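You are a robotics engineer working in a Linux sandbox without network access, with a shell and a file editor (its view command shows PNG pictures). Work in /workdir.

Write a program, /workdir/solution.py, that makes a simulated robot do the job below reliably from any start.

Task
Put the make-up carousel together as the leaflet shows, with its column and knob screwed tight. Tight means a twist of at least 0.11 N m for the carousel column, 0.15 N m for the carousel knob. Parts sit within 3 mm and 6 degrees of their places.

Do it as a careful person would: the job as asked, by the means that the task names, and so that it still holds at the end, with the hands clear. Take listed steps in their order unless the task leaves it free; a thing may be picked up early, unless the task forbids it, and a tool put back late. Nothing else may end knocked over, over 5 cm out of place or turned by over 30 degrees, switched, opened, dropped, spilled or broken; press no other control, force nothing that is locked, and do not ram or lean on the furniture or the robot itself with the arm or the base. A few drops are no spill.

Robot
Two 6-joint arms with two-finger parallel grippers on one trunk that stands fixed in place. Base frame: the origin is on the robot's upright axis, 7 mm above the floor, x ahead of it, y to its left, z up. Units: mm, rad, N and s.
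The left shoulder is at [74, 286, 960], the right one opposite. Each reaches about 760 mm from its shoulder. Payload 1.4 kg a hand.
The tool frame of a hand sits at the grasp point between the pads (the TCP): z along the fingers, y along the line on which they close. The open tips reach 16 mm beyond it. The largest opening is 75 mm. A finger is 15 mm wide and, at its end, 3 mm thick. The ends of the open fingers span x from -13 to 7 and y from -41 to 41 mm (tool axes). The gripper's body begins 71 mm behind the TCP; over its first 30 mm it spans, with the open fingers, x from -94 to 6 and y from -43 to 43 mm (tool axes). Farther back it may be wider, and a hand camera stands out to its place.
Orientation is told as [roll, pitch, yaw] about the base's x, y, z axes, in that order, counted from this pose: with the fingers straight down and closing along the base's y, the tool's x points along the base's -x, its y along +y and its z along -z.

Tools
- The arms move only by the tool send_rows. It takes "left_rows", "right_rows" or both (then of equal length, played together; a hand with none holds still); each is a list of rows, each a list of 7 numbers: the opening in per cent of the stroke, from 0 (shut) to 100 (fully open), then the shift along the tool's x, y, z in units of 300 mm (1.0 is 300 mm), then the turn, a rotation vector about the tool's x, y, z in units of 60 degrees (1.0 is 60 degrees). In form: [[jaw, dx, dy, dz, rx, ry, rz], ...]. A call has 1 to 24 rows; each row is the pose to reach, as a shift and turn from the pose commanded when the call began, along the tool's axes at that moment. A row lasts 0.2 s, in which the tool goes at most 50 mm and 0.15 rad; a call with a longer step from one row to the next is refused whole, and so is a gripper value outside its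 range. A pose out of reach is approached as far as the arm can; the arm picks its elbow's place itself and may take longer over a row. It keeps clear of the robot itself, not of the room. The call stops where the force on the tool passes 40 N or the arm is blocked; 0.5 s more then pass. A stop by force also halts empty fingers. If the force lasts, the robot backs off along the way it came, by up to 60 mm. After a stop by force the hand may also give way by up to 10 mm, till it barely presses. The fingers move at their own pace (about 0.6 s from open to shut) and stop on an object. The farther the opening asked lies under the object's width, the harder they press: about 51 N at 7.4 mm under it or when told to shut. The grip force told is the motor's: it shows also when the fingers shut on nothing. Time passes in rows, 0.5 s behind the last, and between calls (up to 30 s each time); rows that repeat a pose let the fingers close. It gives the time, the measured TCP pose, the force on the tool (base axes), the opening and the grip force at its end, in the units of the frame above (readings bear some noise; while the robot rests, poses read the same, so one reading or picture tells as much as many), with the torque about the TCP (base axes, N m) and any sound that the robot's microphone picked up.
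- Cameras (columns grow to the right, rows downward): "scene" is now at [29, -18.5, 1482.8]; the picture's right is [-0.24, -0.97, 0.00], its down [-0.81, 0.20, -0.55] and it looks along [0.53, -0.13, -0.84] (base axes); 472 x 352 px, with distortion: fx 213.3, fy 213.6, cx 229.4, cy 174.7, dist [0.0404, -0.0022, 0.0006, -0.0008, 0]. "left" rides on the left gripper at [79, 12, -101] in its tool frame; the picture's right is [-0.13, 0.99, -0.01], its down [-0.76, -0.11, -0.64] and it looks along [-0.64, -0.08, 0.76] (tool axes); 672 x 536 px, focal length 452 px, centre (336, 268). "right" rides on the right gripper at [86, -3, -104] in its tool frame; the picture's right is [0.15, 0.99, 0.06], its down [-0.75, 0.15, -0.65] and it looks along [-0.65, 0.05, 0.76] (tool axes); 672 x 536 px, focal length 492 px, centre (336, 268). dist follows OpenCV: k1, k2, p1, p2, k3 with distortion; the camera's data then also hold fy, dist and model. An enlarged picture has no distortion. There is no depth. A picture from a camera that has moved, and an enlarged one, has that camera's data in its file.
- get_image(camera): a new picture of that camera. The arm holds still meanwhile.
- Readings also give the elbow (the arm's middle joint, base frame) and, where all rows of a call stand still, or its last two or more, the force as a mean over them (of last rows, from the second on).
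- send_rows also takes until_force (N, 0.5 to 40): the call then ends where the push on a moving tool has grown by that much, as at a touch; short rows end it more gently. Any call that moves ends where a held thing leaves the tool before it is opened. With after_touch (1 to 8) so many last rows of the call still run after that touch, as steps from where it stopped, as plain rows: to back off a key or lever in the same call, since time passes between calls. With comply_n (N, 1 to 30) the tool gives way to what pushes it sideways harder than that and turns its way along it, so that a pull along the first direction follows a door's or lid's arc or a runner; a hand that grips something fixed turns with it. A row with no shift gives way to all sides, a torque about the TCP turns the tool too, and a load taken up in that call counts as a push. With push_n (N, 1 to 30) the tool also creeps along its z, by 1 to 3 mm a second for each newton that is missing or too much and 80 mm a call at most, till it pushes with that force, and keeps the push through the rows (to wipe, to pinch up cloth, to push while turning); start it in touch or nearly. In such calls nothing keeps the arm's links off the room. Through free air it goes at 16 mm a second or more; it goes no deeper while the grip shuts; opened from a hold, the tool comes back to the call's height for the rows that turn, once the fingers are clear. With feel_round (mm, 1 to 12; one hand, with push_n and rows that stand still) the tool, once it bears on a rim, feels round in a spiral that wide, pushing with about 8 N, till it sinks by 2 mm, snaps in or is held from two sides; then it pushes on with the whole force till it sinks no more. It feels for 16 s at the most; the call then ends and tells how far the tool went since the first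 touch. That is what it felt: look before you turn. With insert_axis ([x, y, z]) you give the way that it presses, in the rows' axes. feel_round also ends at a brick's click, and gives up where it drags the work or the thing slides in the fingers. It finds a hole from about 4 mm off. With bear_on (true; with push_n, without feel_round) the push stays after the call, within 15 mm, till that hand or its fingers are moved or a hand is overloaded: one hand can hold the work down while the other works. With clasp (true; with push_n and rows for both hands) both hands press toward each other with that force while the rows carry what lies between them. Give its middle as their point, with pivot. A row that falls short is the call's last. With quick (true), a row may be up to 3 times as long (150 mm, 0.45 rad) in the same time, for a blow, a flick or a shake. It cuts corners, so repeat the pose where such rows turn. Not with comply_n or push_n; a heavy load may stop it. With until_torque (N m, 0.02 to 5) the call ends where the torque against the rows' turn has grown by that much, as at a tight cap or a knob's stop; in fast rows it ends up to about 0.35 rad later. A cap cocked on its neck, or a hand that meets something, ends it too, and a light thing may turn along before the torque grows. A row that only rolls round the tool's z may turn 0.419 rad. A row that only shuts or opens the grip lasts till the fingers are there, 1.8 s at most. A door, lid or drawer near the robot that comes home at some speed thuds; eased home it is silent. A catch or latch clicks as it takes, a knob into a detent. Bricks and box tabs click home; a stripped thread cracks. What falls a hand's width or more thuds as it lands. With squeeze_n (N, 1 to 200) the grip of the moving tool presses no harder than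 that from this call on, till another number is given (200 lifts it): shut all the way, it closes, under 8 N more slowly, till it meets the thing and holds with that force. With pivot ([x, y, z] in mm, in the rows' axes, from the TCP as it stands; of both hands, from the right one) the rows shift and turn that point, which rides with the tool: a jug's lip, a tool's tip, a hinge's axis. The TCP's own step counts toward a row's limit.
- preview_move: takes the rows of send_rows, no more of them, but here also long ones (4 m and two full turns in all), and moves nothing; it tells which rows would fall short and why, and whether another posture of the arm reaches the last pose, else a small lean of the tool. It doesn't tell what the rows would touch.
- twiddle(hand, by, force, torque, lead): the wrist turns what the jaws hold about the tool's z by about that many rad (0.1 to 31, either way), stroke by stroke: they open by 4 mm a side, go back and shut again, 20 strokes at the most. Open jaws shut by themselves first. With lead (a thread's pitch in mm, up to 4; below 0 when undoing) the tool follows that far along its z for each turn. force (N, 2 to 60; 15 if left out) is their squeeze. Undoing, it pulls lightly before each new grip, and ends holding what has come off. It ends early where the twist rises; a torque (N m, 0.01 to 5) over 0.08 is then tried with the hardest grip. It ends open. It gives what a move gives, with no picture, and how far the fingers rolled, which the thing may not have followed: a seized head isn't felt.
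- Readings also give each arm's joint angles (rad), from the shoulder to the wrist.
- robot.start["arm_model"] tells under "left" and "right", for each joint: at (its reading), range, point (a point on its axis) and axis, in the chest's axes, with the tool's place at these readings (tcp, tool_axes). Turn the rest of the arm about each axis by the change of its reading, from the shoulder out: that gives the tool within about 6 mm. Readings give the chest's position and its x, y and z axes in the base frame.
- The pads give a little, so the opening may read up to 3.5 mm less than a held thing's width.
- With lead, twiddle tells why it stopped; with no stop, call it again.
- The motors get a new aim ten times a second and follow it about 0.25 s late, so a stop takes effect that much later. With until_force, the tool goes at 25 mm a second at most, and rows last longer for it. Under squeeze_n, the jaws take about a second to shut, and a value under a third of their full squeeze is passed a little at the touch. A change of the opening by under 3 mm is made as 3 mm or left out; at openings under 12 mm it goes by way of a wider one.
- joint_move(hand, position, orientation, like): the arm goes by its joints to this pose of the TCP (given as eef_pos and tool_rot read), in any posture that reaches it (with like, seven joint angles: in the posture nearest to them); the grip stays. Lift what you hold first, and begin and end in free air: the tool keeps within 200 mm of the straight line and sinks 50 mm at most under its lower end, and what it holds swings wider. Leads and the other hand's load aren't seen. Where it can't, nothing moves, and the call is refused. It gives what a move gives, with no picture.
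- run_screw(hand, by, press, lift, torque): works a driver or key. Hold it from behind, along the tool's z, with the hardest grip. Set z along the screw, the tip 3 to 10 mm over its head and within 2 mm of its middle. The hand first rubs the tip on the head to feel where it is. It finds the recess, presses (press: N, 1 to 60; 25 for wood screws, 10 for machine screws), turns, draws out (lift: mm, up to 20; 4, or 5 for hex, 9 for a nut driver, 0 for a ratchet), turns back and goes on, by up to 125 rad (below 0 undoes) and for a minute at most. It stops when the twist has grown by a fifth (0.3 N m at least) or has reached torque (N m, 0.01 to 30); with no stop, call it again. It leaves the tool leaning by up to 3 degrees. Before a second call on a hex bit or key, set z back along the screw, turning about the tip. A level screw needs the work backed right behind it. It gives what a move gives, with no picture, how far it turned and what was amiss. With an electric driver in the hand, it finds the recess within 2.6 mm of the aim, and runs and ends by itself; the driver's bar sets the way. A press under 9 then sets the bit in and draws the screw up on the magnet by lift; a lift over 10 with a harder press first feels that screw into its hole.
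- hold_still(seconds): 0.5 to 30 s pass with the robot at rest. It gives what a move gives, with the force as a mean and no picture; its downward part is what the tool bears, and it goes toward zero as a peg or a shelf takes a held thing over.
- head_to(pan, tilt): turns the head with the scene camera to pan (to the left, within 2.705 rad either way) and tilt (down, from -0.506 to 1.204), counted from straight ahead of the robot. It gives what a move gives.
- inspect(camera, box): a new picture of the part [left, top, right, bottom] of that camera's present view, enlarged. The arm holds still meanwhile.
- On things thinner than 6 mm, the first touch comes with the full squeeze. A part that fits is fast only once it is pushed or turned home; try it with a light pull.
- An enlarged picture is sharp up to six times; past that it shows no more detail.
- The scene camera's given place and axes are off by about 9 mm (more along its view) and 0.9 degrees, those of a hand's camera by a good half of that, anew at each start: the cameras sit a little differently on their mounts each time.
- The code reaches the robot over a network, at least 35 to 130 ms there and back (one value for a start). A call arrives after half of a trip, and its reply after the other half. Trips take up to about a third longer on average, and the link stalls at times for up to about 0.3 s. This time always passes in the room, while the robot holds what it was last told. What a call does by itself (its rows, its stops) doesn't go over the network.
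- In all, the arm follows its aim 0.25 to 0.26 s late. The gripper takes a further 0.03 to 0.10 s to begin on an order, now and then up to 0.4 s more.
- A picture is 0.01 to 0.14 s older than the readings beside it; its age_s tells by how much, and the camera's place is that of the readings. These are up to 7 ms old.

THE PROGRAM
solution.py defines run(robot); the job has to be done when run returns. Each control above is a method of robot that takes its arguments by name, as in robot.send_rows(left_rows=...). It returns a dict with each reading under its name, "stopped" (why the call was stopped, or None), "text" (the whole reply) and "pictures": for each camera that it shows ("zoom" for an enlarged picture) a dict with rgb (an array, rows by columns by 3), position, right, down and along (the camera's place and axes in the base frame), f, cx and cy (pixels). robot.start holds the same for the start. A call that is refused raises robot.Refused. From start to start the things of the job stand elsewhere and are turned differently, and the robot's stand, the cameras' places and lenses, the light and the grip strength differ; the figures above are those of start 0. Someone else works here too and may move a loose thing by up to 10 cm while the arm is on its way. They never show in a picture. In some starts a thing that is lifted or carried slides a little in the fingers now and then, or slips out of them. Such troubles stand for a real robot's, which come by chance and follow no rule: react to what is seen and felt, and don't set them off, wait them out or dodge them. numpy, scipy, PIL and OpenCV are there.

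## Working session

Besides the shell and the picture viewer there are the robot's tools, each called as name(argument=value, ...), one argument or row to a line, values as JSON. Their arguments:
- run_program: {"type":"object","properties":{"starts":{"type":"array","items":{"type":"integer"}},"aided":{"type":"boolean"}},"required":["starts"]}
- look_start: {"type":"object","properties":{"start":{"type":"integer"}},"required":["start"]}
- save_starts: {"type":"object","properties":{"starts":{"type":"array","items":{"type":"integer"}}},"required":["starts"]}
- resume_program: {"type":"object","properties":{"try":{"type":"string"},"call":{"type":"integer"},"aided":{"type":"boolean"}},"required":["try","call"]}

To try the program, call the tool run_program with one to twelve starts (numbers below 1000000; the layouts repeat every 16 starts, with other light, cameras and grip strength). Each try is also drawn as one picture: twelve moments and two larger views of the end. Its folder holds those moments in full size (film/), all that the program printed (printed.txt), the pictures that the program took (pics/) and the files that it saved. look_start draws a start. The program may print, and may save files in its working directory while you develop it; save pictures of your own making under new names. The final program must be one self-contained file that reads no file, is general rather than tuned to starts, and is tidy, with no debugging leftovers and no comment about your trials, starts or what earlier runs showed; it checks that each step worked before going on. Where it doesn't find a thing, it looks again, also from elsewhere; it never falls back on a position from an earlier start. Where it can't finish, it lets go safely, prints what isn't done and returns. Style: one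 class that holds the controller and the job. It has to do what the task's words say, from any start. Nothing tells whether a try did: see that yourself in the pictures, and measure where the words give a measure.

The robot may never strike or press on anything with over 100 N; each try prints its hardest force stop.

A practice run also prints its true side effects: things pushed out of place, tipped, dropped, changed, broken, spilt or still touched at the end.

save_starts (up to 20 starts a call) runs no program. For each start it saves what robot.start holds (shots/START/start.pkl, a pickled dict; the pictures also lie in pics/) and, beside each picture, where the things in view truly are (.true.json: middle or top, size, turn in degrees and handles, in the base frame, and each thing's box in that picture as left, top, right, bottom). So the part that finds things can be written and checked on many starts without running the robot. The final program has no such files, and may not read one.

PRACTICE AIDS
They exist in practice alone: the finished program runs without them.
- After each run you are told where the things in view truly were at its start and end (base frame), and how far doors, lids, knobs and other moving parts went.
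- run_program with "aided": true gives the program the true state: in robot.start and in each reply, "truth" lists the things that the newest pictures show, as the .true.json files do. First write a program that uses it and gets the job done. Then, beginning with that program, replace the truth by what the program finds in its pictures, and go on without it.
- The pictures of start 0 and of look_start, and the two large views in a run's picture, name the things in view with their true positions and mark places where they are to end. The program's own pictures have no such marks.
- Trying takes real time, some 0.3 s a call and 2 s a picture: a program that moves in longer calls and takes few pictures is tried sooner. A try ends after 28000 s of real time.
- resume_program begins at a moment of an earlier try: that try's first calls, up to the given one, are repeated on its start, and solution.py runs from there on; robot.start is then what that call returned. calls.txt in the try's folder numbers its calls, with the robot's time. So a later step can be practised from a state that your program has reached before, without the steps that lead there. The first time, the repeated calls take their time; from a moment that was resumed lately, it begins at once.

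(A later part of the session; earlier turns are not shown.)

run_program(
  starts=[1000,1003,1008,1009,1015,1027,1031,1060,1064,1072,1076,1079],
  aided=true,
)

```text
start 1000: the program ran to its end; ended at 1700 s after 1283 calls; force stops 0; side effects: none; picture: runs/037_start1000/film.png
truly, at the start (base frame, mm): carousel foot middle [535.0, -48.0, 757.0], turned 153.0 degrees; ball ring middle [454.0, 227.0, 739.0], turned 164.0 degrees; lower carousel tier middle [653.0, 287.0, 757.0], turned 32.0 degrees; carousel divider middle [454.0, -218.0, 767.0], turned -157.0 degrees; carousel divider middle [455.0, -250.0, 767.0], turned -170.0 degrees; carousel divider middle [464.0, -280.0, 767.0], turned -168.0 degrees; carousel divider middle [492.0, -337.0, 767.0], turned -172.0 degrees; carousel divider middle [508.0, -370.0, 767.0], turned -170.0 degrees; carousel divider middle [508.0, -395.0, 767.0], turned 15.0 degrees; upper carousel tier middle [659.0, -256.0, 743.0], turned -153.0 degrees; brush cup middle [704.0, 31.0, 764.0], turned 142.0 degrees; brush cup middle [521.0, 311.0, 764.0], turned -112.0 degrees; brush cup middle [423.0, 344.0, 764.0], turned 166.0 degrees; carousel column middle [403.0, -81.0, 748.0], turned 105.0 degrees; carousel knob middle [656.0, -46.0, 747.0], turned 87.0 degrees; pink gift box right front ear middle [382.0, -621.0, 734.0], turned to -0.0 degrees (shut 90.0, open 0.0)
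truly, at the end (base frame, mm): lower carousel tier middle [419.0, -109.0, 783.0], turned 24.0 degrees; carousel divider middle [368.0, -131.0, 788.0], turned -156.0 degrees; carousel divider middle [425.0, -53.0, 788.0], turned -96.0 degrees; carousel divider middle [374.0, -75.0, 788.0], turned 144.0 degrees; carousel divider middle [413.0, -164.0, 788.0], turned -96.0 degrees; upper carousel tier middle [420.0, -109.0, 893.0], turned -159.0 degrees; brush cup middle [437.0, -154.0, 918.0], turned 156.0 degrees; brush cup middle [450.0, -72.0, 918.0], turned 162.0 degrees; brush cup middle [371.0, -102.0, 918.0], turned -160.0 degrees; carousel knob middle [419.0, -109.0, 914.0], turned 104.0 degrees; boxed mascara middle [392.0, -512.0, 744.0], turned 41.0 degrees; pink gift box right front ear middle [382.0, -621.0, 734.0], turned to -0.0 degrees (shut 90.0, open 0.0); pink gift box right side middle [375.0, -728.0, 734.0], turned to 0.0 degrees (shut 90.0, open 0.0); bamboo tray middle [427.0, 768.0, 750.0], turned -49.0 degrees; pink gift box wall top middle [496.0, -600.0, 734.0], turned to -0.0 degrees (shut 90.0, open 0.0); pink gift box inner wall middle [498.0, -572.0, 734.0], turned to -0.0 degrees (shut 90.0, open 0.0)
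truly, parts that move: pink gift box right front ear turns from 90 (shut) to 0 (open) degrees: -0 at the start, -0 to -0 on the way, -0 at the end; pink gift box right side turns from 90 (shut) to 0 (open) degrees: 0 at the start, 0 to 0 on the way, 0 at the end; pink gift box wall top turns from 90 (shut) to 0 (open) degrees: -0 at the start, -0 to -0 on the way, -0 at the end; pink gift box inner wall turns from 90 (shut) to 0 (open) degrees: -0 at the start, -0 to -0 on the way, -0 at the end

start 1003: the program ran to its end; ended at 1147 s after 828 calls; force stops 0; side effects: none; picture: runs/037_start1003/film.png
truly, at the start (base frame, mm): carousel foot middle [638.0, -33.0, 766.0], turned -80.0 degrees; ball ring middle [470.0, -156.0, 747.0], turned 55.0 degrees; lower carousel tier middle [634.0, 237.0, 766.0], turned -110.0 degrees; carousel divider middle [491.0, -220.0, 775.0], turned 19.0 degrees; carousel divider middle [479.0, -271.0, 775.0], turned -168.0 degrees; carousel divider middle [508.0, -307.0, 775.0], turned -163.0 degrees; carousel divider middle [526.0, -320.0, 775.0], turned -161.0 degrees; carousel divider middle [534.0, -341.0, 775.0], turned -170.0 degrees; carousel divider middle [567.0, -369.0, 775.0], turned -169.0 degrees; upper carousel tier middle [671.0, -259.0, 751.0], turned 154.0 degrees; brush cup middle [486.0, 287.0, 772.0], turned -33.0 degrees; brush cup middle [664.0, 89.0, 772.0], turned 175.0 degrees; brush cup middle [464.0, 97.0, 772.0], turned -39.0 degrees; carousel column middle [749.0, -47.0, 756.0], turned 64.0 degrees; carousel knob middle [472.0, -68.0, 755.0], turned 170.0 degrees; divider holder middle [520.0, -303.0, 752.0], turned -71.0 degrees
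truly, at the end (base frame, mm): lower carousel tier middle [489.0, -60.0, 792.0], turned 143.0 degrees; carousel divider middle [535.0, -94.0, 797.0], turned -37.0 degrees; carousel divider middle [496.0, -3.0, 797.0], turned -97.0 degrees; carousel divider middle [436.0, -83.0, 797.0], turned -157.0 degrees; carousel divider middle [542.0, -36.0, 797.0], turned -157.0 degrees; carousel divider middle [443.0, -26.0, 797.0], turned 143.0 degrees; carousel divider middle [483.0, -117.0, 797.0], turned -97.0 degrees; upper carousel tier middle [671.0, -259.0, 751.0], turned 154.0 degrees; brush cup middle [486.0, 287.0, 772.0], turned -33.0 degrees; brush cup middle [664.0, 89.0, 772.0], turned 175.0 degrees; brush cup middle [464.0, 97.0, 772.0], turned -39.0 degrees; carousel column middle [559.0, -92.0, 803.0], turned -127.0 degrees; carousel knob middle [478.0, -499.0, 755.0], turned -99.0 degrees; bamboo tray middle [432.0, 702.0, 758.0], turned -45.0 degrees; boxed mascara middle [509.0, -579.0, 751.0], turned 41.0 degrees; pink gift box right front ear middle [485.0, -686.0, 742.0], turned to -0.0 degrees (shut 90.0, open 0.0)
truly, parts that move: pink gift box inner wall turns from 90 (shut) to 0 (open) degrees: -0 at the start, -0 to -0 on the way, -0 at the end; pink gift box right front ear turns from 90 (shut) to 0 (open) degrees: -0 at the start, -0 to -0 on the way, -0 at the end

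start 1008: the program ran to its end; ended at 1609 s after 1013 calls; force stops 0; side effects: none; picture: runs/037_start1008/film.png
truly, at the start (base frame, mm): carousel foot middle [601.0, -100.0, 759.0], turned -175.0 degrees; ball ring middle [451.0, -197.0, 739.0], turned 116.0 degrees; lower carousel tier middle [639.0, 126.0, 759.0], turned 135.0 degrees; carousel divider middle [396.0, -267.0, 769.0], turned 165.0 degrees; carousel divider middle [401.0, -326.0, 769.0], turned 161.0 degrees; carousel divider middle [392.0, -351.0, 769.0], turned 167.0 degrees; carousel divider middle [390.0, -373.0, 769.0], turned 159.0 degrees; carousel divider middle [375.0, -421.0, 769.0], turned 167.0 degrees; carousel divider middle [368.0, -445.0, 769.0], turned 158.0 degrees; upper carousel tier middle [632.0, -409.0, 744.0], turned -130.0 degrees; brush cup middle [476.0, -48.0, 765.0], turned -19.0 degrees; brush cup middle [422.0, 77.0, 765.0], turned -4.0 degrees; brush cup middle [440.0, 255.0, 765.0], turned -122.0 degrees; carousel column middle [598.0, -259.0, 749.0], turned -162.0 degrees; carousel knob middle [423.0, 18.0, 748.0], turned 19.0 degrees; divider holder middle [388.0, -368.0, 745.0], turned -103.0 degrees
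truly, at the end (base frame, mm): lower carousel tier middle [434.0, -115.0, 786.0], turned 86.0 degrees; carousel divider middle [385.0, -83.0, 791.0], turned 147.0 degrees; carousel divider middle [430.0, -174.0, 791.0], turned -94.0 degrees; carousel divider middle [381.0, -141.0, 791.0], turned -154.0 degrees; carousel divider middle [438.0, -56.0, 791.0], turned -93.0 degrees; upper carousel tier middle [434.0, -115.0, 901.0], turned -154.0 degrees; brush cup middle [497.0, -358.0, 765.0], turned 41.0 degrees; brush cup middle [488.0, 162.0, 765.0], turned -169.0 degrees; brush cup middle [440.0, 255.0, 765.0], turned -122.0 degrees; carousel column middle [434.0, -115.0, 856.0], turned 95.0 degrees; carousel knob middle [490.0, -115.0, 908.0], turned 11.0 degrees; pink gift box right front ear middle [362.0, -744.0, 735.0], turned to -0.0 degrees (shut 90.0, open 0.0); bamboo tray middle [447.0, 643.0, 749.0], turned -51.0 degrees; boxed mascara middle [450.0, -611.0, 743.0], turned -6.0 degrees; divider holder middle [388.0, -368.0, 745.0], turned -103.0 degrees; pink gift box inner wall middle [479.0, -698.0, 735.0], turned to -0.0 degrees (shut 90.0, open 0.0)
truly, parts that move: pink gift box right front ear turns from 90 (shut) to 0 (open) degrees: -0 at the start, -0 to -0 on the way, -0 at the end; pink gift box inner wall turns from 90 (shut) to 0 (open) degrees: -0 at the start, -0 to -0 on the way, -0 at the end

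start 1009: the program ran to its end; ended at 1030 s after 699 calls; force stops 0; side effects: none; picture: runs/037_start1009/film.png
truly, at the start (base frame, mm): carousel foot middle [661.0, -243.0, 761.0], turned -126.0 degrees; ball ring middle [475.0, -212.0, 741.0], turned -7.0 degrees; lower carousel tier middle [736.0, -22.0, 761.0], turned -45.0 degrees; carousel divider middle [394.0, -397.0, 771.0], turned 18.0 degrees; carousel divider middle [405.0, -432.0, 771.0], turned 18.0 degrees; carousel divider middle [416.0, -466.0, 771.0], turned 18.0 degrees; carousel divider middle [424.0, -486.0, 771.0], turned -155.0 degrees; carousel divider middle [449.0, -547.0, 771.0], turned -167.0 degrees; carousel divider middle [461.0, -580.0, 771.0], turned -150.0 degrees; upper carousel tier middle [661.0, -488.0, 746.0], turned 175.0 degrees; brush cup middle [495.0, -18.0, 767.0], turned 115.0 degrees; brush cup middle [552.0, 4.0, 767.0], turned 70.0 degrees; brush cup middle [538.0, 95.0, 767.0], turned -62.0 degrees; carousel column middle [471.0, -89.0, 751.0], turned 121.0 degrees; carousel knob middle [582.0, 145.0, 750.0], turned 128.0 degrees; boxed mascara middle [401.0, -634.0, 746.0], turned -38.0 degrees
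truly, at the end (base frame, mm): lower carousel tier middle [482.0, -68.0, 788.0], turned -38.0 degrees; carousel divider middle [529.0, -104.0, 793.0], turned -38.0 degrees; carousel divider middle [436.0, -31.0, 793.0], turned -38.0 degrees; carousel divider middle [491.0, -9.0, 793.0], turned 82.0 degrees; carousel divider middle [423.0, -80.0, 768.0], turned -77.0 degrees; carousel divider middle [428.0, -90.0, 796.0], turned -158.0 degrees; carousel divider middle [474.0, -127.0, 793.0], turned -98.0 degrees; upper carousel tier middle [661.0, -488.0, 746.0], turned 175.0 degrees; brush cup middle [522.0, -396.0, 767.0], turned 69.0 degrees; brush cup middle [615.0, 69.0, 767.0], turned 68.0 degrees; brush cup middle [538.0, 95.0, 767.0], turned -62.0 degrees; carousel column middle [418.0, -293.0, 751.0], turned 76.0 degrees; carousel knob middle [582.0, 145.0, 750.0], turned 128.0 degrees; boxed mascara middle [401.0, -634.0, 746.0], turned -38.0 degrees; divider holder middle [420.0, -480.0, 747.0], turned -73.0 degrees; pink gift box right front ear middle [305.0, -798.0, 737.0], turned to -0.0 degrees (shut 90.0, open 0.0)
truly, parts that move: pink gift box right front ear turns from 90 (shut) to 0 (open) degrees: -0 at the start, -0 to -0 on the way, -0 at the end

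start 1015: the program ran to its end; ended at 1010 s after 657 calls; force stops 0; side effects: none; picture: runs/037_start1015/film.png
truly, at the start (base frame, mm): carousel foot middle [675.0, -159.0, 766.0], turned 88.0 degrees; ball ring middle [449.0, -200.0, 747.0], turned -110.0 degrees; lower carousel tier middle [643.0, 90.0, 766.0], turned -92.0 degrees; carousel divider middle [448.0, -298.0, 776.0], turned 167.0 degrees; carousel divider middle [430.0, -344.0, 776.0], turned 178.0 degrees; carousel divider middle [432.0, -367.0, 776.0], turned 167.0 degrees; carousel divider middle [422.0, -387.0, 776.0], turned 170.0 degrees; carousel divider middle [416.0, -421.0, 776.0], turned -9.0 degrees; carousel divider middle [409.0, -471.0, 776.0], turned -13.0 degrees; upper carousel tier middle [597.0, -381.0, 752.0], turned -3.0 degrees; brush cup middle [565.0, 200.0, 772.0], turned 25.0 degrees; brush cup middle [471.0, 54.0, 772.0], turned 27.0 degrees; brush cup middle [406.0, 108.0, 772.0], turned -128.0 degrees; carousel column middle [469.0, -115.0, 757.0], turned -71.0 degrees; carousel knob middle [479.0, 138.0, 755.0], turned -154.0 degrees; boxed mascara middle [446.0, -599.0, 751.0], turned -52.0 degrees
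truly, at the end (base frame, mm): lower carousel tier middle [463.0, -87.0, 792.0], turned -153.0 degrees; carousel divider middle [458.0, -31.0, 773.0], turned 15.0 degrees; carousel divider middle [415.0, -55.0, 798.0], turned 147.0 degrees; carousel divider middle [512.0, -119.0, 798.0], turned 147.0 degrees; carousel divider middle [412.0, -113.0, 798.0], turned -153.0 degrees; carousel divider middle [460.0, -144.0, 798.0], turned 87.0 degrees; carousel divider middle [514.0, -61.0, 798.0], turned 27.0 degrees; upper carousel tier middle [597.0, -381.0, 752.0], turned -3.0 degrees; brush cup middle [565.0, 200.0, 772.0], turned 25.0 degrees; brush cup middle [471.0, 54.0, 772.0], turned 27.0 degrees; brush cup middle [406.0, 108.0, 772.0], turned -128.0 degrees; carousel column middle [447.0, 209.0, 757.0], turned -161.0 degrees; carousel knob middle [479.0, 138.0, 755.0], turned -154.0 degrees; bamboo tray middle [425.0, 607.0, 758.0], turned -47.0 degrees; boxed mascara middle [446.0, -599.0, 751.0], turned -52.0 degrees; divider holder middle [429.0, -384.0, 753.0], turned -103.0 degrees

start 1027: the program ran to its end; ended at 1622 s after 1155 calls; force stops 0; side effects: none; picture: runs/037_start1027/film.png
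truly, at the start (base frame, mm): carousel foot middle [509.0, -73.0, 769.0], turned 44.0 degrees; ball ring middle [504.0, -256.0, 751.0], turned -180.0 degrees; lower carousel tier middle [590.0, 285.0, 769.0], turned -83.0 degrees; carousel divider middle [364.0, -214.0, 778.0], turned 0.0 degrees; carousel divider middle [378.0, -235.0, 778.0], turned -179.0 degrees; carousel divider middle [360.0, -260.0, 778.0], turned -177.0 degrees; carousel divider middle [361.0, -286.0, 778.0], turned -5.0 degrees; carousel divider middle [368.0, -344.0, 778.0], turned -177.0 degrees; carousel divider middle [372.0, -379.0, 778.0], turned 172.0 degrees; upper carousel tier middle [708.0, -316.0, 755.0], turned -25.0 degrees; brush cup middle [374.0, 274.0, 775.0], turned 3.0 degrees; brush cup middle [450.0, 119.0, 775.0], turned 42.0 degrees; brush cup middle [439.0, 359.0, 775.0], turned -117.0 degrees; carousel column middle [693.0, 6.0, 760.0], turned 86.0 degrees; carousel knob middle [392.0, 96.0, 759.0], turned -12.0 degrees; divider holder middle [379.0, -284.0, 756.0], turned -89.0 degrees
truly, at the end (base frame, mm): lower carousel tier middle [410.0, -74.0, 793.0], turned -37.0 degrees; carousel divider middle [367.0, -43.0, 798.0], turned 143.0 degrees; carousel divider middle [416.0, -21.0, 798.0], turned -97.0 degrees; carousel divider middle [361.0, -95.0, 798.0], turned 23.0 degrees; carousel divider middle [404.0, -128.0, 798.0], turned -97.0 degrees; upper carousel tier middle [410.0, -74.0, 897.0], turned 83.0 degrees; brush cup middle [438.0, -37.0, 921.0], turned 30.0 degrees; brush cup middle [365.0, -68.0, 921.0], turned 143.0 degrees; carousel knob middle [410.0, -74.0, 917.0], turned 150.0 degrees; pink gift box right front ear middle [370.0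, -637.0, 747.0], turned to -0.0 degrees (shut 90.0, open 0.0); pink gift box right side middle [361.0, -744.0, 747.0], turned to 0.0 degrees (shut 90.0, open 0.0); boxed mascara middle [434.0, -462.0, 756.0], turned -32.0 degrees; bamboo tray middle [417.0, 752.0, 763.0], turned -49.0 degrees; pink gift box inner wall middle [485.0, -588.0, 747.0], turned to -0.0 degrees (shut 90.0, open 0.0); pink gift box wall top middle [483.0, -616.0, 747.0], turned to -0.0 degrees (shut 90.0, open 0.0); pink gift box front wall middle [481.0, -645.0, 747.0], turned to -0.0 degrees (shut 90.0, open 0.0)
truly, parts that move: pink gift box right front ear turns from 90 (shut) to 0 (open) degrees: -0 at the start, -0 to -0 on the way, -0 at the end; pink gift box right side turns from 90 (shut) to 0 (open) degrees: 0 at the start, 0 to 0 on the way, 0 at the end; pink gift box inner wall turns from 90 (shut) to 0 (open) degrees: -0 at the start, -0 to -0 on the way, -0 at the end; pink gift box wall top turns from 90 (shut) to 0 (open) degrees: -0 at the start, -0 to -0 on the way, -0 at the end; pink gift box front wall turns from 90 (shut) to 0 (open) degrees: -0 at the start, -0 to -0 on the way, -0 at the end

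start 1031: the program ran to its end; ended at 1764 s after 1292 calls; force stops 0; side effects: none; picture: runs/037_start1031/film.png
truly, at the start (base frame, mm): carousel foot middle [675.0, -159.0, 766.0], turned 88.0 degrees; ball ring middle [449.0, -200.0, 747.0], turned -110.0 degrees; lower carousel tier middle [643.0, 90.0, 766.0], turned -92.0 degrees; carousel divider middle [448.0, -298.0, 776.0], turned 167.0 degrees; carousel divider middle [430.0, -344.0, 776.0], turned 178.0 degrees; carousel divider middle [432.0, -367.0, 776.0], turned 167.0 degrees; carousel divider middle [422.0, -387.0, 776.0], turned 170.0 degrees; carousel divider middle [416.0, -421.0, 776.0], turned -9.0 degrees; carousel divider middle [409.0, -471.0, 776.0], turned -13.0 degrees; upper carousel tier middle [597.0, -381.0, 752.0], turned -3.0 degrees; brush cup middle [565.0, 200.0, 772.0], turned 25.0 degrees; brush cup middle [471.0, 54.0, 772.0], turned 27.0 degrees; brush cup middle [406.0, 108.0, 772.0], turned -128.0 degrees; carousel column middle [469.0, -115.0, 757.0], turned -71.0 degrees; carousel knob middle [479.0, 138.0, 755.0], turned -154.0 degrees; divider holder middle [428.0, -384.0, 753.0], turned -103.0 degrees
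truly, at the end (base frame, mm): lower carousel tier middle [466.0, -60.0, 792.0], turned -94.0 degrees; carousel divider middle [419.0, -28.0, 798.0], turned 146.0 degrees; carousel divider middle [470.0, -3.0, 798.0], turned -94.0 degrees; carousel divider middle [414.0, -85.0, 798.0], turned -154.0 degrees; carousel divider middle [461.0, -118.0, 798.0], turned 86.0 degrees; upper carousel tier middle [466.0, -60.0, 904.0], turned 25.0 degrees; brush cup middle [514.0, -65.0, 929.0], turned 95.0 degrees; brush cup middle [437.0, -101.0, 929.0], turned 97.0 degrees; brush cup middle [445.0, -16.0, 929.0], turned -83.0 degrees; carousel knob middle [466.0, -60.0, 926.0], turned 60.0 degrees; bamboo tray middle [425.0, 607.0, 758.0], turned -47.0 degrees; boxed mascara middle [446.0, -599.0, 751.0], turned -52.0 degrees; hair towel middle [206.0, 870.0, 774.0], its own corners [[87.0, 906.0, 744.0], [221.0, 879.0, 744.0], [262.0, 777.0, 744.0], [165.0, 965.0, 745.0]], 18% lying open; divider holder middle [429.0, -383.0, 753.0], turned -103.0 degrees; pink gift box right front ear middle [435.0, -783.0, 743.0], turned to -0.0 degrees (shut 90.0, open 0.0)
truly, parts that move: pink gift box right front ear turns from 90 (shut) to 0 (open) degrees: -0 at the start, -0 to -0 on the way, -0 at the end

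start 1060: the program ran to its end; ended at 1507 s after 1176 calls; force stops 0; side effects: none; picture: runs/037_start1060/film.png
truly, at the start (base frame, mm): carousel foot middle [605.0, 53.0, 755.0], turned 85.0 degrees; ball ring middle [435.0, 123.0, 737.0], turned 119.0 degrees; lower carousel tier middle [562.0, 310.0, 755.0], turned -38.0 degrees; carousel divider middle [463.0, -171.0, 764.0], turned -159.0 degrees; carousel divider middle [486.0, -205.0, 764.0], turned -154.0 degrees; carousel divider middle [502.0, -230.0, 764.0], turned -157.0 degrees; carousel divider middle [510.0, -258.0, 764.0], turned -162.0 degrees; carousel divider middle [505.0, -302.0, 764.0], turned -164.0 degrees; carousel divider middle [530.0, -325.0, 764.0], turned -163.0 degrees; upper carousel tier middle [732.0, -175.0, 742.0], turned -132.0 degrees; brush cup middle [415.0, 202.0, 761.0], turned 166.0 degrees; brush cup middle [359.0, 390.0, 761.0], turned -112.0 degrees; brush cup middle [370.0, 458.0, 761.0], turned -2.0 degrees; carousel column middle [429.0, -78.0, 746.0], turned -11.0 degrees; carousel knob middle [432.0, 59.0, 745.0], turned -97.0 degrees; pink gift box right front ear middle [526.0, -538.0, 733.0], turned to -0.0 degrees (shut 90.0, open 0.0)
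truly, at the end (base frame, mm): lower carousel tier middle [453.0, -38.0, 780.0], turned 25.0 degrees; carousel divider middle [448.0, -91.0, 784.0], turned -95.0 degrees; carousel divider middle [458.0, 16.0, 784.0], turned -95.0 degrees; carousel divider middle [404.0, -60.0, 784.0], turned -155.0 degrees; carousel divider middle [408.0, -6.0, 784.0], turned 145.0 degrees; upper carousel tier middle [452.0, -38.0, 884.0], turned -95.0 degrees; brush cup middle [425.0, -75.0, 908.0], turned -165.0 degrees; brush cup middle [433.0, 3.0, 908.0], turned 144.0 degrees; brush cup middle [497.0, -42.0, 908.0], turned -112.0 degrees; carousel knob middle [453.0, -38.0, 904.0], turned 143.0 degrees; bamboo tray middle [284.0, 830.0, 749.0], turned -37.0 degrees; pink gift box right front ear middle [526.0, -538.0, 733.0], turned to -0.0 degrees (shut 90.0, open 0.0)
truly, parts that move: pink gift box right front ear turns from 90 (shut) to 0 (open) degrees: -0 at the start, -0 to -0 on the way, -0 at the end; pink gift box inner wall turns from 90 (shut) to 0 (open) degrees: -0 at the start, -0 to -0 on the way, -0 at the end

start 1064: the program ran to its end; ended at 1424 s after 1071 calls; force stops 0; side effects: none; picture: runs/037_start1064/film.png
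truly, at the start (base frame, mm): carousel foot middle [535.0, -47.0, 757.0], turned 153.0 degrees; ball ring middle [454.0, 227.0, 739.0], turned 164.0 degrees; lower carousel tier middle [653.0, 287.0, 757.0], turned 32.0 degrees; carousel divider middle [455.0, -218.0, 767.0], turned -157.0 degrees; carousel divider middle [455.0, -250.0, 767.0], turned -170.0 degrees; carousel divider middle [464.0, -280.0, 767.0], turned -168.0 degrees; carousel divider middle [492.0, -337.0, 767.0], turned -172.0 degrees; carousel divider middle [508.0, -370.0, 767.0], turned -170.0 degrees; carousel divider middle [508.0, -395.0, 767.0], turned 15.0 degrees; upper carousel tier middle [659.0, -255.0, 743.0], turned -153.0 degrees; brush cup middle [704.0, 31.0, 764.0], turned 142.0 degrees; brush cup middle [521.0, 312.0, 764.0], turned -112.0 degrees; brush cup middle [423.0, 344.0, 764.0], turned 166.0 degrees; carousel column middle [403.0, -81.0, 748.0], turned 105.0 degrees; carousel knob middle [656.0, -46.0, 747.0], turned 87.0 degrees; boxed mascara middle [392.0, -512.0, 744.0], turned 42.0 degrees
truly, at the end (base frame, mm): lower carousel tier middle [417.0, -103.0, 783.0], turned 27.0 degrees; carousel divider middle [369.0, -71.0, 788.0], turned 147.0 degrees; carousel divider middle [413.0, -159.0, 788.0], turned -93.0 degrees; carousel divider middle [420.0, -47.0, 788.0], turned -93.0 degrees; carousel divider middle [366.0, -128.0, 788.0], turned -153.0 degrees; upper carousel tier middle [416.0, -103.0, 893.0], turned -33.0 degrees; brush cup middle [438.0, -145.0, 918.0], turned 50.0 degrees; brush cup middle [369.0, -101.0, 918.0], turned 152.0 degrees; brush cup middle [443.0, -63.0, 918.0], turned 26.0 degrees; carousel knob middle [417.0, -103.0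, 914.0], turned -148.0 degrees; boxed mascara middle [392.0, -512.0, 744.0], turned 42.0 degrees; pink gift box right front ear middle [383.0, -621.0, 734.0], turned to -0.0 degrees (shut 90.0, open 0.0); pink gift box right side middle [375.0, -728.0, 734.0], turned to 0.0 degrees (shut 90.0, open 0.0); bamboo tray middle [427.0, 768.0, 750.0], turned -49.0 degrees; pink gift box inner wall middle [498.0, -572.0, 734.0], turned to -0.0 degrees (shut 90.0, open 0.0); pink gift box wall top middle [496.0, -600.0, 734.0], turned to -0.0 degrees (shut 90.0, open 0.0)
truly, parts that move: pink gift box right front ear turns from 90 (shut) to 0 (open) degrees: -0 at the start, -0 to -0 on the way, -0 at the end; pink gift box right side turns from 90 (shut) to 0 (open) degrees: 0 at the start, 0 to 0 on the way, 0 at the end; pink gift box inner wall turns from 90 (shut) to 0 (open) degrees: -0 at the start, -0 to -0 on the way, -0 at the end; pink gift box wall top turns from 90 (shut) to 0 (open) degrees: -0 at the start, -0 to -0 on the way, -0 at the end

start 1072: the program ran to its end; ended at 657 s after 364 calls; force stops 0; side effects: none; picture: runs/037_start1072/film.png
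truly, at the start (base frame, mm): carousel foot middle [601.0, -100.0, 759.0], turned -175.0 degrees; ball ring middle [451.0, -197.0, 739.0], turned 116.0 degrees; lower carousel tier middle [639.0, 126.0, 759.0], turned 135.0 degrees; carousel divider middle [396.0, -267.0, 769.0], turned 165.0 degrees; carousel divider middle [401.0, -326.0, 769.0], turned 161.0 degrees; carousel divider middle [392.0, -351.0, 769.0], turned 167.0 degrees; carousel divider middle [390.0, -373.0, 769.0], turned 159.0 degrees; carousel divider middle [375.0, -421.0, 769.0], turned 167.0 degrees; carousel divider middle [368.0, -445.0, 769.0], turned 158.0 degrees; upper carousel tier middle [632.0, -409.0, 744.0], turned -130.0 degrees; brush cup middle [476.0, -48.0, 765.0], turned -19.0 degrees; brush cup middle [422.0, 77.0, 765.0], turned -4.0 degrees; brush cup middle [440.0, 255.0, 765.0], turned -122.0 degrees; carousel column middle [598.0, -259.0, 749.0], turned -162.0 degrees; carousel knob middle [423.0, 18.0, 748.0], turned 19.0 degrees; divider holder middle [388.0, -368.0, 745.0], turned -103.0 degrees
truly, at the end (base frame, mm): carousel foot middle [427.0, -121.0, 759.0], turned -176.0 degrees; ball ring middle [427.0, -121.0, 754.0], turned 71.0 degrees; lower carousel tier middle [494.0, -93.0, 789.0], turned 88.0 degrees; carousel divider middle [396.0, -267.0, 769.0], turned 165.0 degrees; carousel divider middle [401.0, -326.0, 769.0], turned 161.0 degrees; carousel divider middle [392.0, -351.0, 769.0], turned 167.0 degrees; carousel divider middle [390.0, -373.0, 769.0], turned 159.0 degrees; carousel divider middle [375.0, -421.0, 769.0], turned 167.0 degrees; carousel divider middle [368.0, -445.0, 769.0], turned 158.0 degrees; upper carousel tier middle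 [632.0, -409.0, 744.0], turned -130.0 degrees; brush cup middle [503.0, -341.0, 765.0], turned 27.0 degrees; brush cup middle [422.0, 77.0, 765.0], turned -4.0 degrees; brush cup middle [440.0, 255.0, 765.0], turned -122.0 degrees; carousel column middle [598.0, -259.0, 749.0], turned -162.0 degrees; carousel knob middle [423.0, 18.0, 748.0], turned 19.0 degrees; pink gift box right front ear middle [362.0, -744.0, 735.0], turned to -0.0 degrees (shut 90.0, open 0.0)
truly, parts that move: pink gift box right front ear turns from 90 (shut) to 0 (open) degrees: -0 at the start, -0 to -0 on the way, -0 at the end

start 1076: the program ran to its end; ended at 1831 s after 1190 calls; force stops 0; side effects: none; picture: runs/037_start1076/film.png
truly, at the start (base frame, mm): carousel foot middle [605.0, 53.0, 755.0], turned 85.0 degrees; ball ring middle [435.0, 123.0, 737.0], turned 119.0 degrees; lower carousel tier middle [562.0, 310.0, 755.0], turned -38.0 degrees; carousel divider middle [463.0, -171.0, 764.0], turned -159.0 degrees; carousel divider middle [486.0, -205.0, 764.0], turned -154.0 degrees; carousel divider middle [502.0, -230.0, 764.0], turned -157.0 degrees; carousel divider middle [510.0, -258.0, 764.0], turned -162.0 degrees; carousel divider middle [505.0, -302.0, 764.0], turned -164.0 degrees; carousel divider middle [530.0, -325.0, 764.0], turned -163.0 degrees; upper carousel tier middle [732.0, -175.0, 742.0], turned -132.0 degrees; brush cup middle [415.0, 202.0, 761.0], turned 166.0 degrees; brush cup middle [359.0, 390.0, 761.0], turned -112.0 degrees; brush cup middle [370.0, 458.0, 761.0], turned -2.0 degrees; carousel column middle [429.0, -78.0, 746.0], turned -11.0 degrees; carousel knob middle [432.0, 59.0, 745.0],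 turned -97.0 degrees; pink gift box right front ear middle [526.0, -538.0, 733.0], turned to -0.0 degrees (shut 90.0, open 0.0)
truly, at the end (base frame, mm): lower carousel tier middle [442.0, 39.0, 780.0], turned 26.0 degrees; carousel divider middle [398.0, 69.0, 784.0], turned 146.0 degrees; carousel divider middle [393.0, 16.0, 784.0], turned -154.0 degrees; carousel divider middle [438.0, -14.0, 784.0], turned -94.0 degrees; carousel divider middle [446.0, 94.0, 784.0], turned -94.0 degrees; upper carousel tier middle [442.0, 40.0, 884.0], turned -94.0 degrees; brush cup middle [422.0, 80.0, 908.0], turned -95.0 degrees; brush cup middle [415.0, 2.0, 908.0], turned 150.0 degrees; brush cup middle [467.0, 17.0, 905.0], turned 170.0 degrees; carousel knob middle [442.0, 39.0, 904.0], turned 140.0 degrees; bamboo tray middle [284.0, 830.0, 749.0], turned -37.0 degrees; pink gift box right front ear middle [526.0, -538.0, 733.0], turned to -0.0 degrees (shut 90.0, open 0.0)
truly, parts that move: pink gift box right front ear turns from 90 (shut) to 0 (open) degrees: -0 at the start, -0 to -0 on the way, -0 at the end

start 1079: the program ran to its end; ended at 1036 s after 735 calls; force stops 0; side effects: spin cup on the floor; spin cup on the floor; picture: runs/037_start1079/film.png
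truly, at the start (base frame, mm): carousel foot middle [675.0, -159.0, 766.0], turned 88.0 degrees; ball ring middle [449.0, -200.0, 747.0], turned -110.0 degrees; lower carousel tier middle [643.0, 90.0, 766.0], turned -92.0 degrees; carousel divider middle [448.0, -298.0, 776.0], turned 167.0 degrees; carousel divider middle [430.0, -344.0, 776.0], turned 178.0 degrees; carousel divider middle [432.0, -367.0, 776.0], turned 167.0 degrees; carousel divider middle [422.0, -387.0, 776.0], turned 170.0 degrees; carousel divider middle [416.0, -422.0, 776.0], turned -9.0 degrees; carousel divider middle [409.0, -471.0, 776.0], turned -13.0 degrees; upper carousel tier middle [597.0, -381.0, 752.0], turned -3.0 degrees; brush cup middle [565.0, 200.0, 772.0], turned 25.0 degrees; brush cup middle [471.0, 54.0, 772.0], turned 27.0 degrees; brush cup middle [406.0, 108.0, 772.0], turned -128.0 degrees; carousel column middle [469.0, -115.0, 757.0], turned -71.0 degrees; carousel knob middle [479.0, 138.0, 755.0], turned -154.0 degrees; boxed mascara middle [446.0, -599.0, 751.0], turned -52.0 degrees
truly, at the end (base frame, mm): carousel foot middle [511.0, 125.0, 766.0], turned 72.0 degrees; ball ring middle [511.0, 126.0, 761.0], turned -169.0 degrees; lower carousel tier middle [700.0, -499.0, 780.0], turned -88.0 degrees; carousel divider middle [448.0, -298.0, 776.0], turned 167.0 degrees; carousel divider middle [430.0, -344.0, 776.0], turned 178.0 degrees; carousel divider middle [432.0, -367.0, 776.0], turned 167.0 degrees; carousel divider middle [422.0, -387.0, 776.0], turned 170.0 degrees; carousel divider middle [416.0, -422.0, 776.0], turned -9.0 degrees; carousel divider middle [409.0, -471.0, 776.0], turned -13.0 degrees; upper carousel tier middle [597.0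, -381.0, 752.0], turned -3.0 degrees; brush cup middle [723.0, 184.0, 22.0], turned -107.0 degrees; brush cup middle [446.0, -11.0, 772.0], turned 47.0 degrees; carousel column middle [469.0, -115.0, 757.0], turned -71.0 degrees; carousel knob middle [396.0, 259.0, 755.0], turned -50.0 degrees; bamboo tray middle [425.0, 607.0, 758.0], turned -47.0 degrees; boxed mascara middle [446.0, -599.0, 751.0], turned -52.0 degrees
truly, parts that move: pink gift box right front ear turns from 90 (shut) to 0 (open) degrees: -0 at the start, -0 to -0 on the way, -0 at the end
```

```bash
cd /workdir && ls src tools && wc -l src/*.py
```

```text
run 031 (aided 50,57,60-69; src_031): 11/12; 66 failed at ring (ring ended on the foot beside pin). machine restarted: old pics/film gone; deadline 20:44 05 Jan
restart emptied runs 022-031 and src_0xx snapshots (src/, tools/ intact; src_031 re-copied). runs<=021 survive
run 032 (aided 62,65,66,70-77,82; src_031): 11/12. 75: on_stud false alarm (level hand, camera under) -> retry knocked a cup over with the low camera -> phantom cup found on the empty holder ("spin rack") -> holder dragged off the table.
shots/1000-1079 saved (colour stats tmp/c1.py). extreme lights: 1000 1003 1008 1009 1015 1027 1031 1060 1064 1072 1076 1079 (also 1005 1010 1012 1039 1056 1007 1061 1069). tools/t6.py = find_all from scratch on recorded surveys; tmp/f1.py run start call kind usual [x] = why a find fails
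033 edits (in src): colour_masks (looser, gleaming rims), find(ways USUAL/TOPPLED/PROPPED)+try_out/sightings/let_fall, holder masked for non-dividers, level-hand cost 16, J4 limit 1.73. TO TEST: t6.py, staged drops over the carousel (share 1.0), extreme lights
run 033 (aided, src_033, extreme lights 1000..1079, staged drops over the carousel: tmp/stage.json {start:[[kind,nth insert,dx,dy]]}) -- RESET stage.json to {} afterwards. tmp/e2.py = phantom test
src:
a_geometry.py
b_vision.py
c_estimate.py
d_motion.py
e_handling.py
f_job.py

tools:
__pycache__
carve.py
core.py
dev.py
devsol.py
ed.py
fing1.py
fing2.py
geo1.py
geo2.py
geo3.py
geo4.py
ins.py
k1.py
k2.py
kin1.py
kin2.py
kin3.py
lg.sh
mont.py
off.py
ov.sh
pm.sh
st.py
sum.sh
t1.py
t2.py
t3.py
t4.py
t5.py
t6.py
tq.sh
tr.py
truth.py
vis.py
xlib.py
   556 src/a_geometry.py
   223 src/b_vision.py
   679 src/c_estimate.py
   249 src/d_motion.py
   445 src/e_handling.py
   415 src/f_job.py
  2567 total
```

```bash
cd /workdir && cat tools/sum.sh tools/lg.sh tools/ov.sh && ls runs/037_start1079 | head -20 && cat runs/037_start1079/printed.txt | cut -c1-200 | head -40
```

```text
#!/bin/sh
for d in /workdir/runs/$1_start*; do echo "== ${d##*/} $(grep -c 'CHECKPOINT.*True' $d/log.txt) steps; $(grep CHECKP $d/log.txt | tail -1 | awk '{print $1" calls "$2" s cpu "$NF}')"; grep -E 'RAISE|Not done|CRASH|Error|VERDICT' $d/log.txt | sed 's/RuntimeError//; s/RAISE//; s/  */ /g' | cut -c1-${2:-110} | uniq -c -f3 | sed 's/^ *1 //; s/^ *//' ; done
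#!/bin/sh
# lg.sh run start from to [exclude]
awk -v a=$3 -v b=$4 '$1>=a && $1<=b' /workdir/runs/$1_start$2/log.txt | grep -v -E "${5:-xxxx}" | sed -E 's/^ *([0-9]+) +[0-9]+ +/\1 /; s/  +/ /g; s/\[ /[/g; s/\[2,2,.*\]//; s/RuntimeError//' | cut -c1-130
#!/bin/bash
# ov.sh run start cols width calls...   (tiles are width x 0.78 width)
python - "$@" <<'P'
import sys,cv2,numpy as np
r,s,c,w=sys.argv[1:5]; c=int(c); w=int(w); ims=[]
for n in sys.argv[5:]:
    i=cv2.resize(cv2.imread(f'/workdir/runs/{r}_start{s}/o{int(n):04d}.jpg'),(w,int(w*.78)),interpolation=cv2.INTER_AREA); cv2.putText(i,n,(4,16),0,.6,(255,255,0),2); ims.append(i)
while len(ims)%c: ims.append(ims[0]*0)
cv2.imwrite('/workdir/tmp/a.png',np.vstack([np.hstack(ims[k:k+c]) for k in range(0,len(ims),c)]))
P
calls.txt
cp44.pkl
cp505.pkl
cp541.pkl
cp728.pkl
cp735.pkl
film
film.png
log.txt
o0009.jpg
o0011.jpg
o0014.jpg
o0016.jpg
o0019.jpg
o0021.jpg
o0023.jpg
o0026.jpg
o0028.jpg
o0031.jpg
o0033.jpg
```

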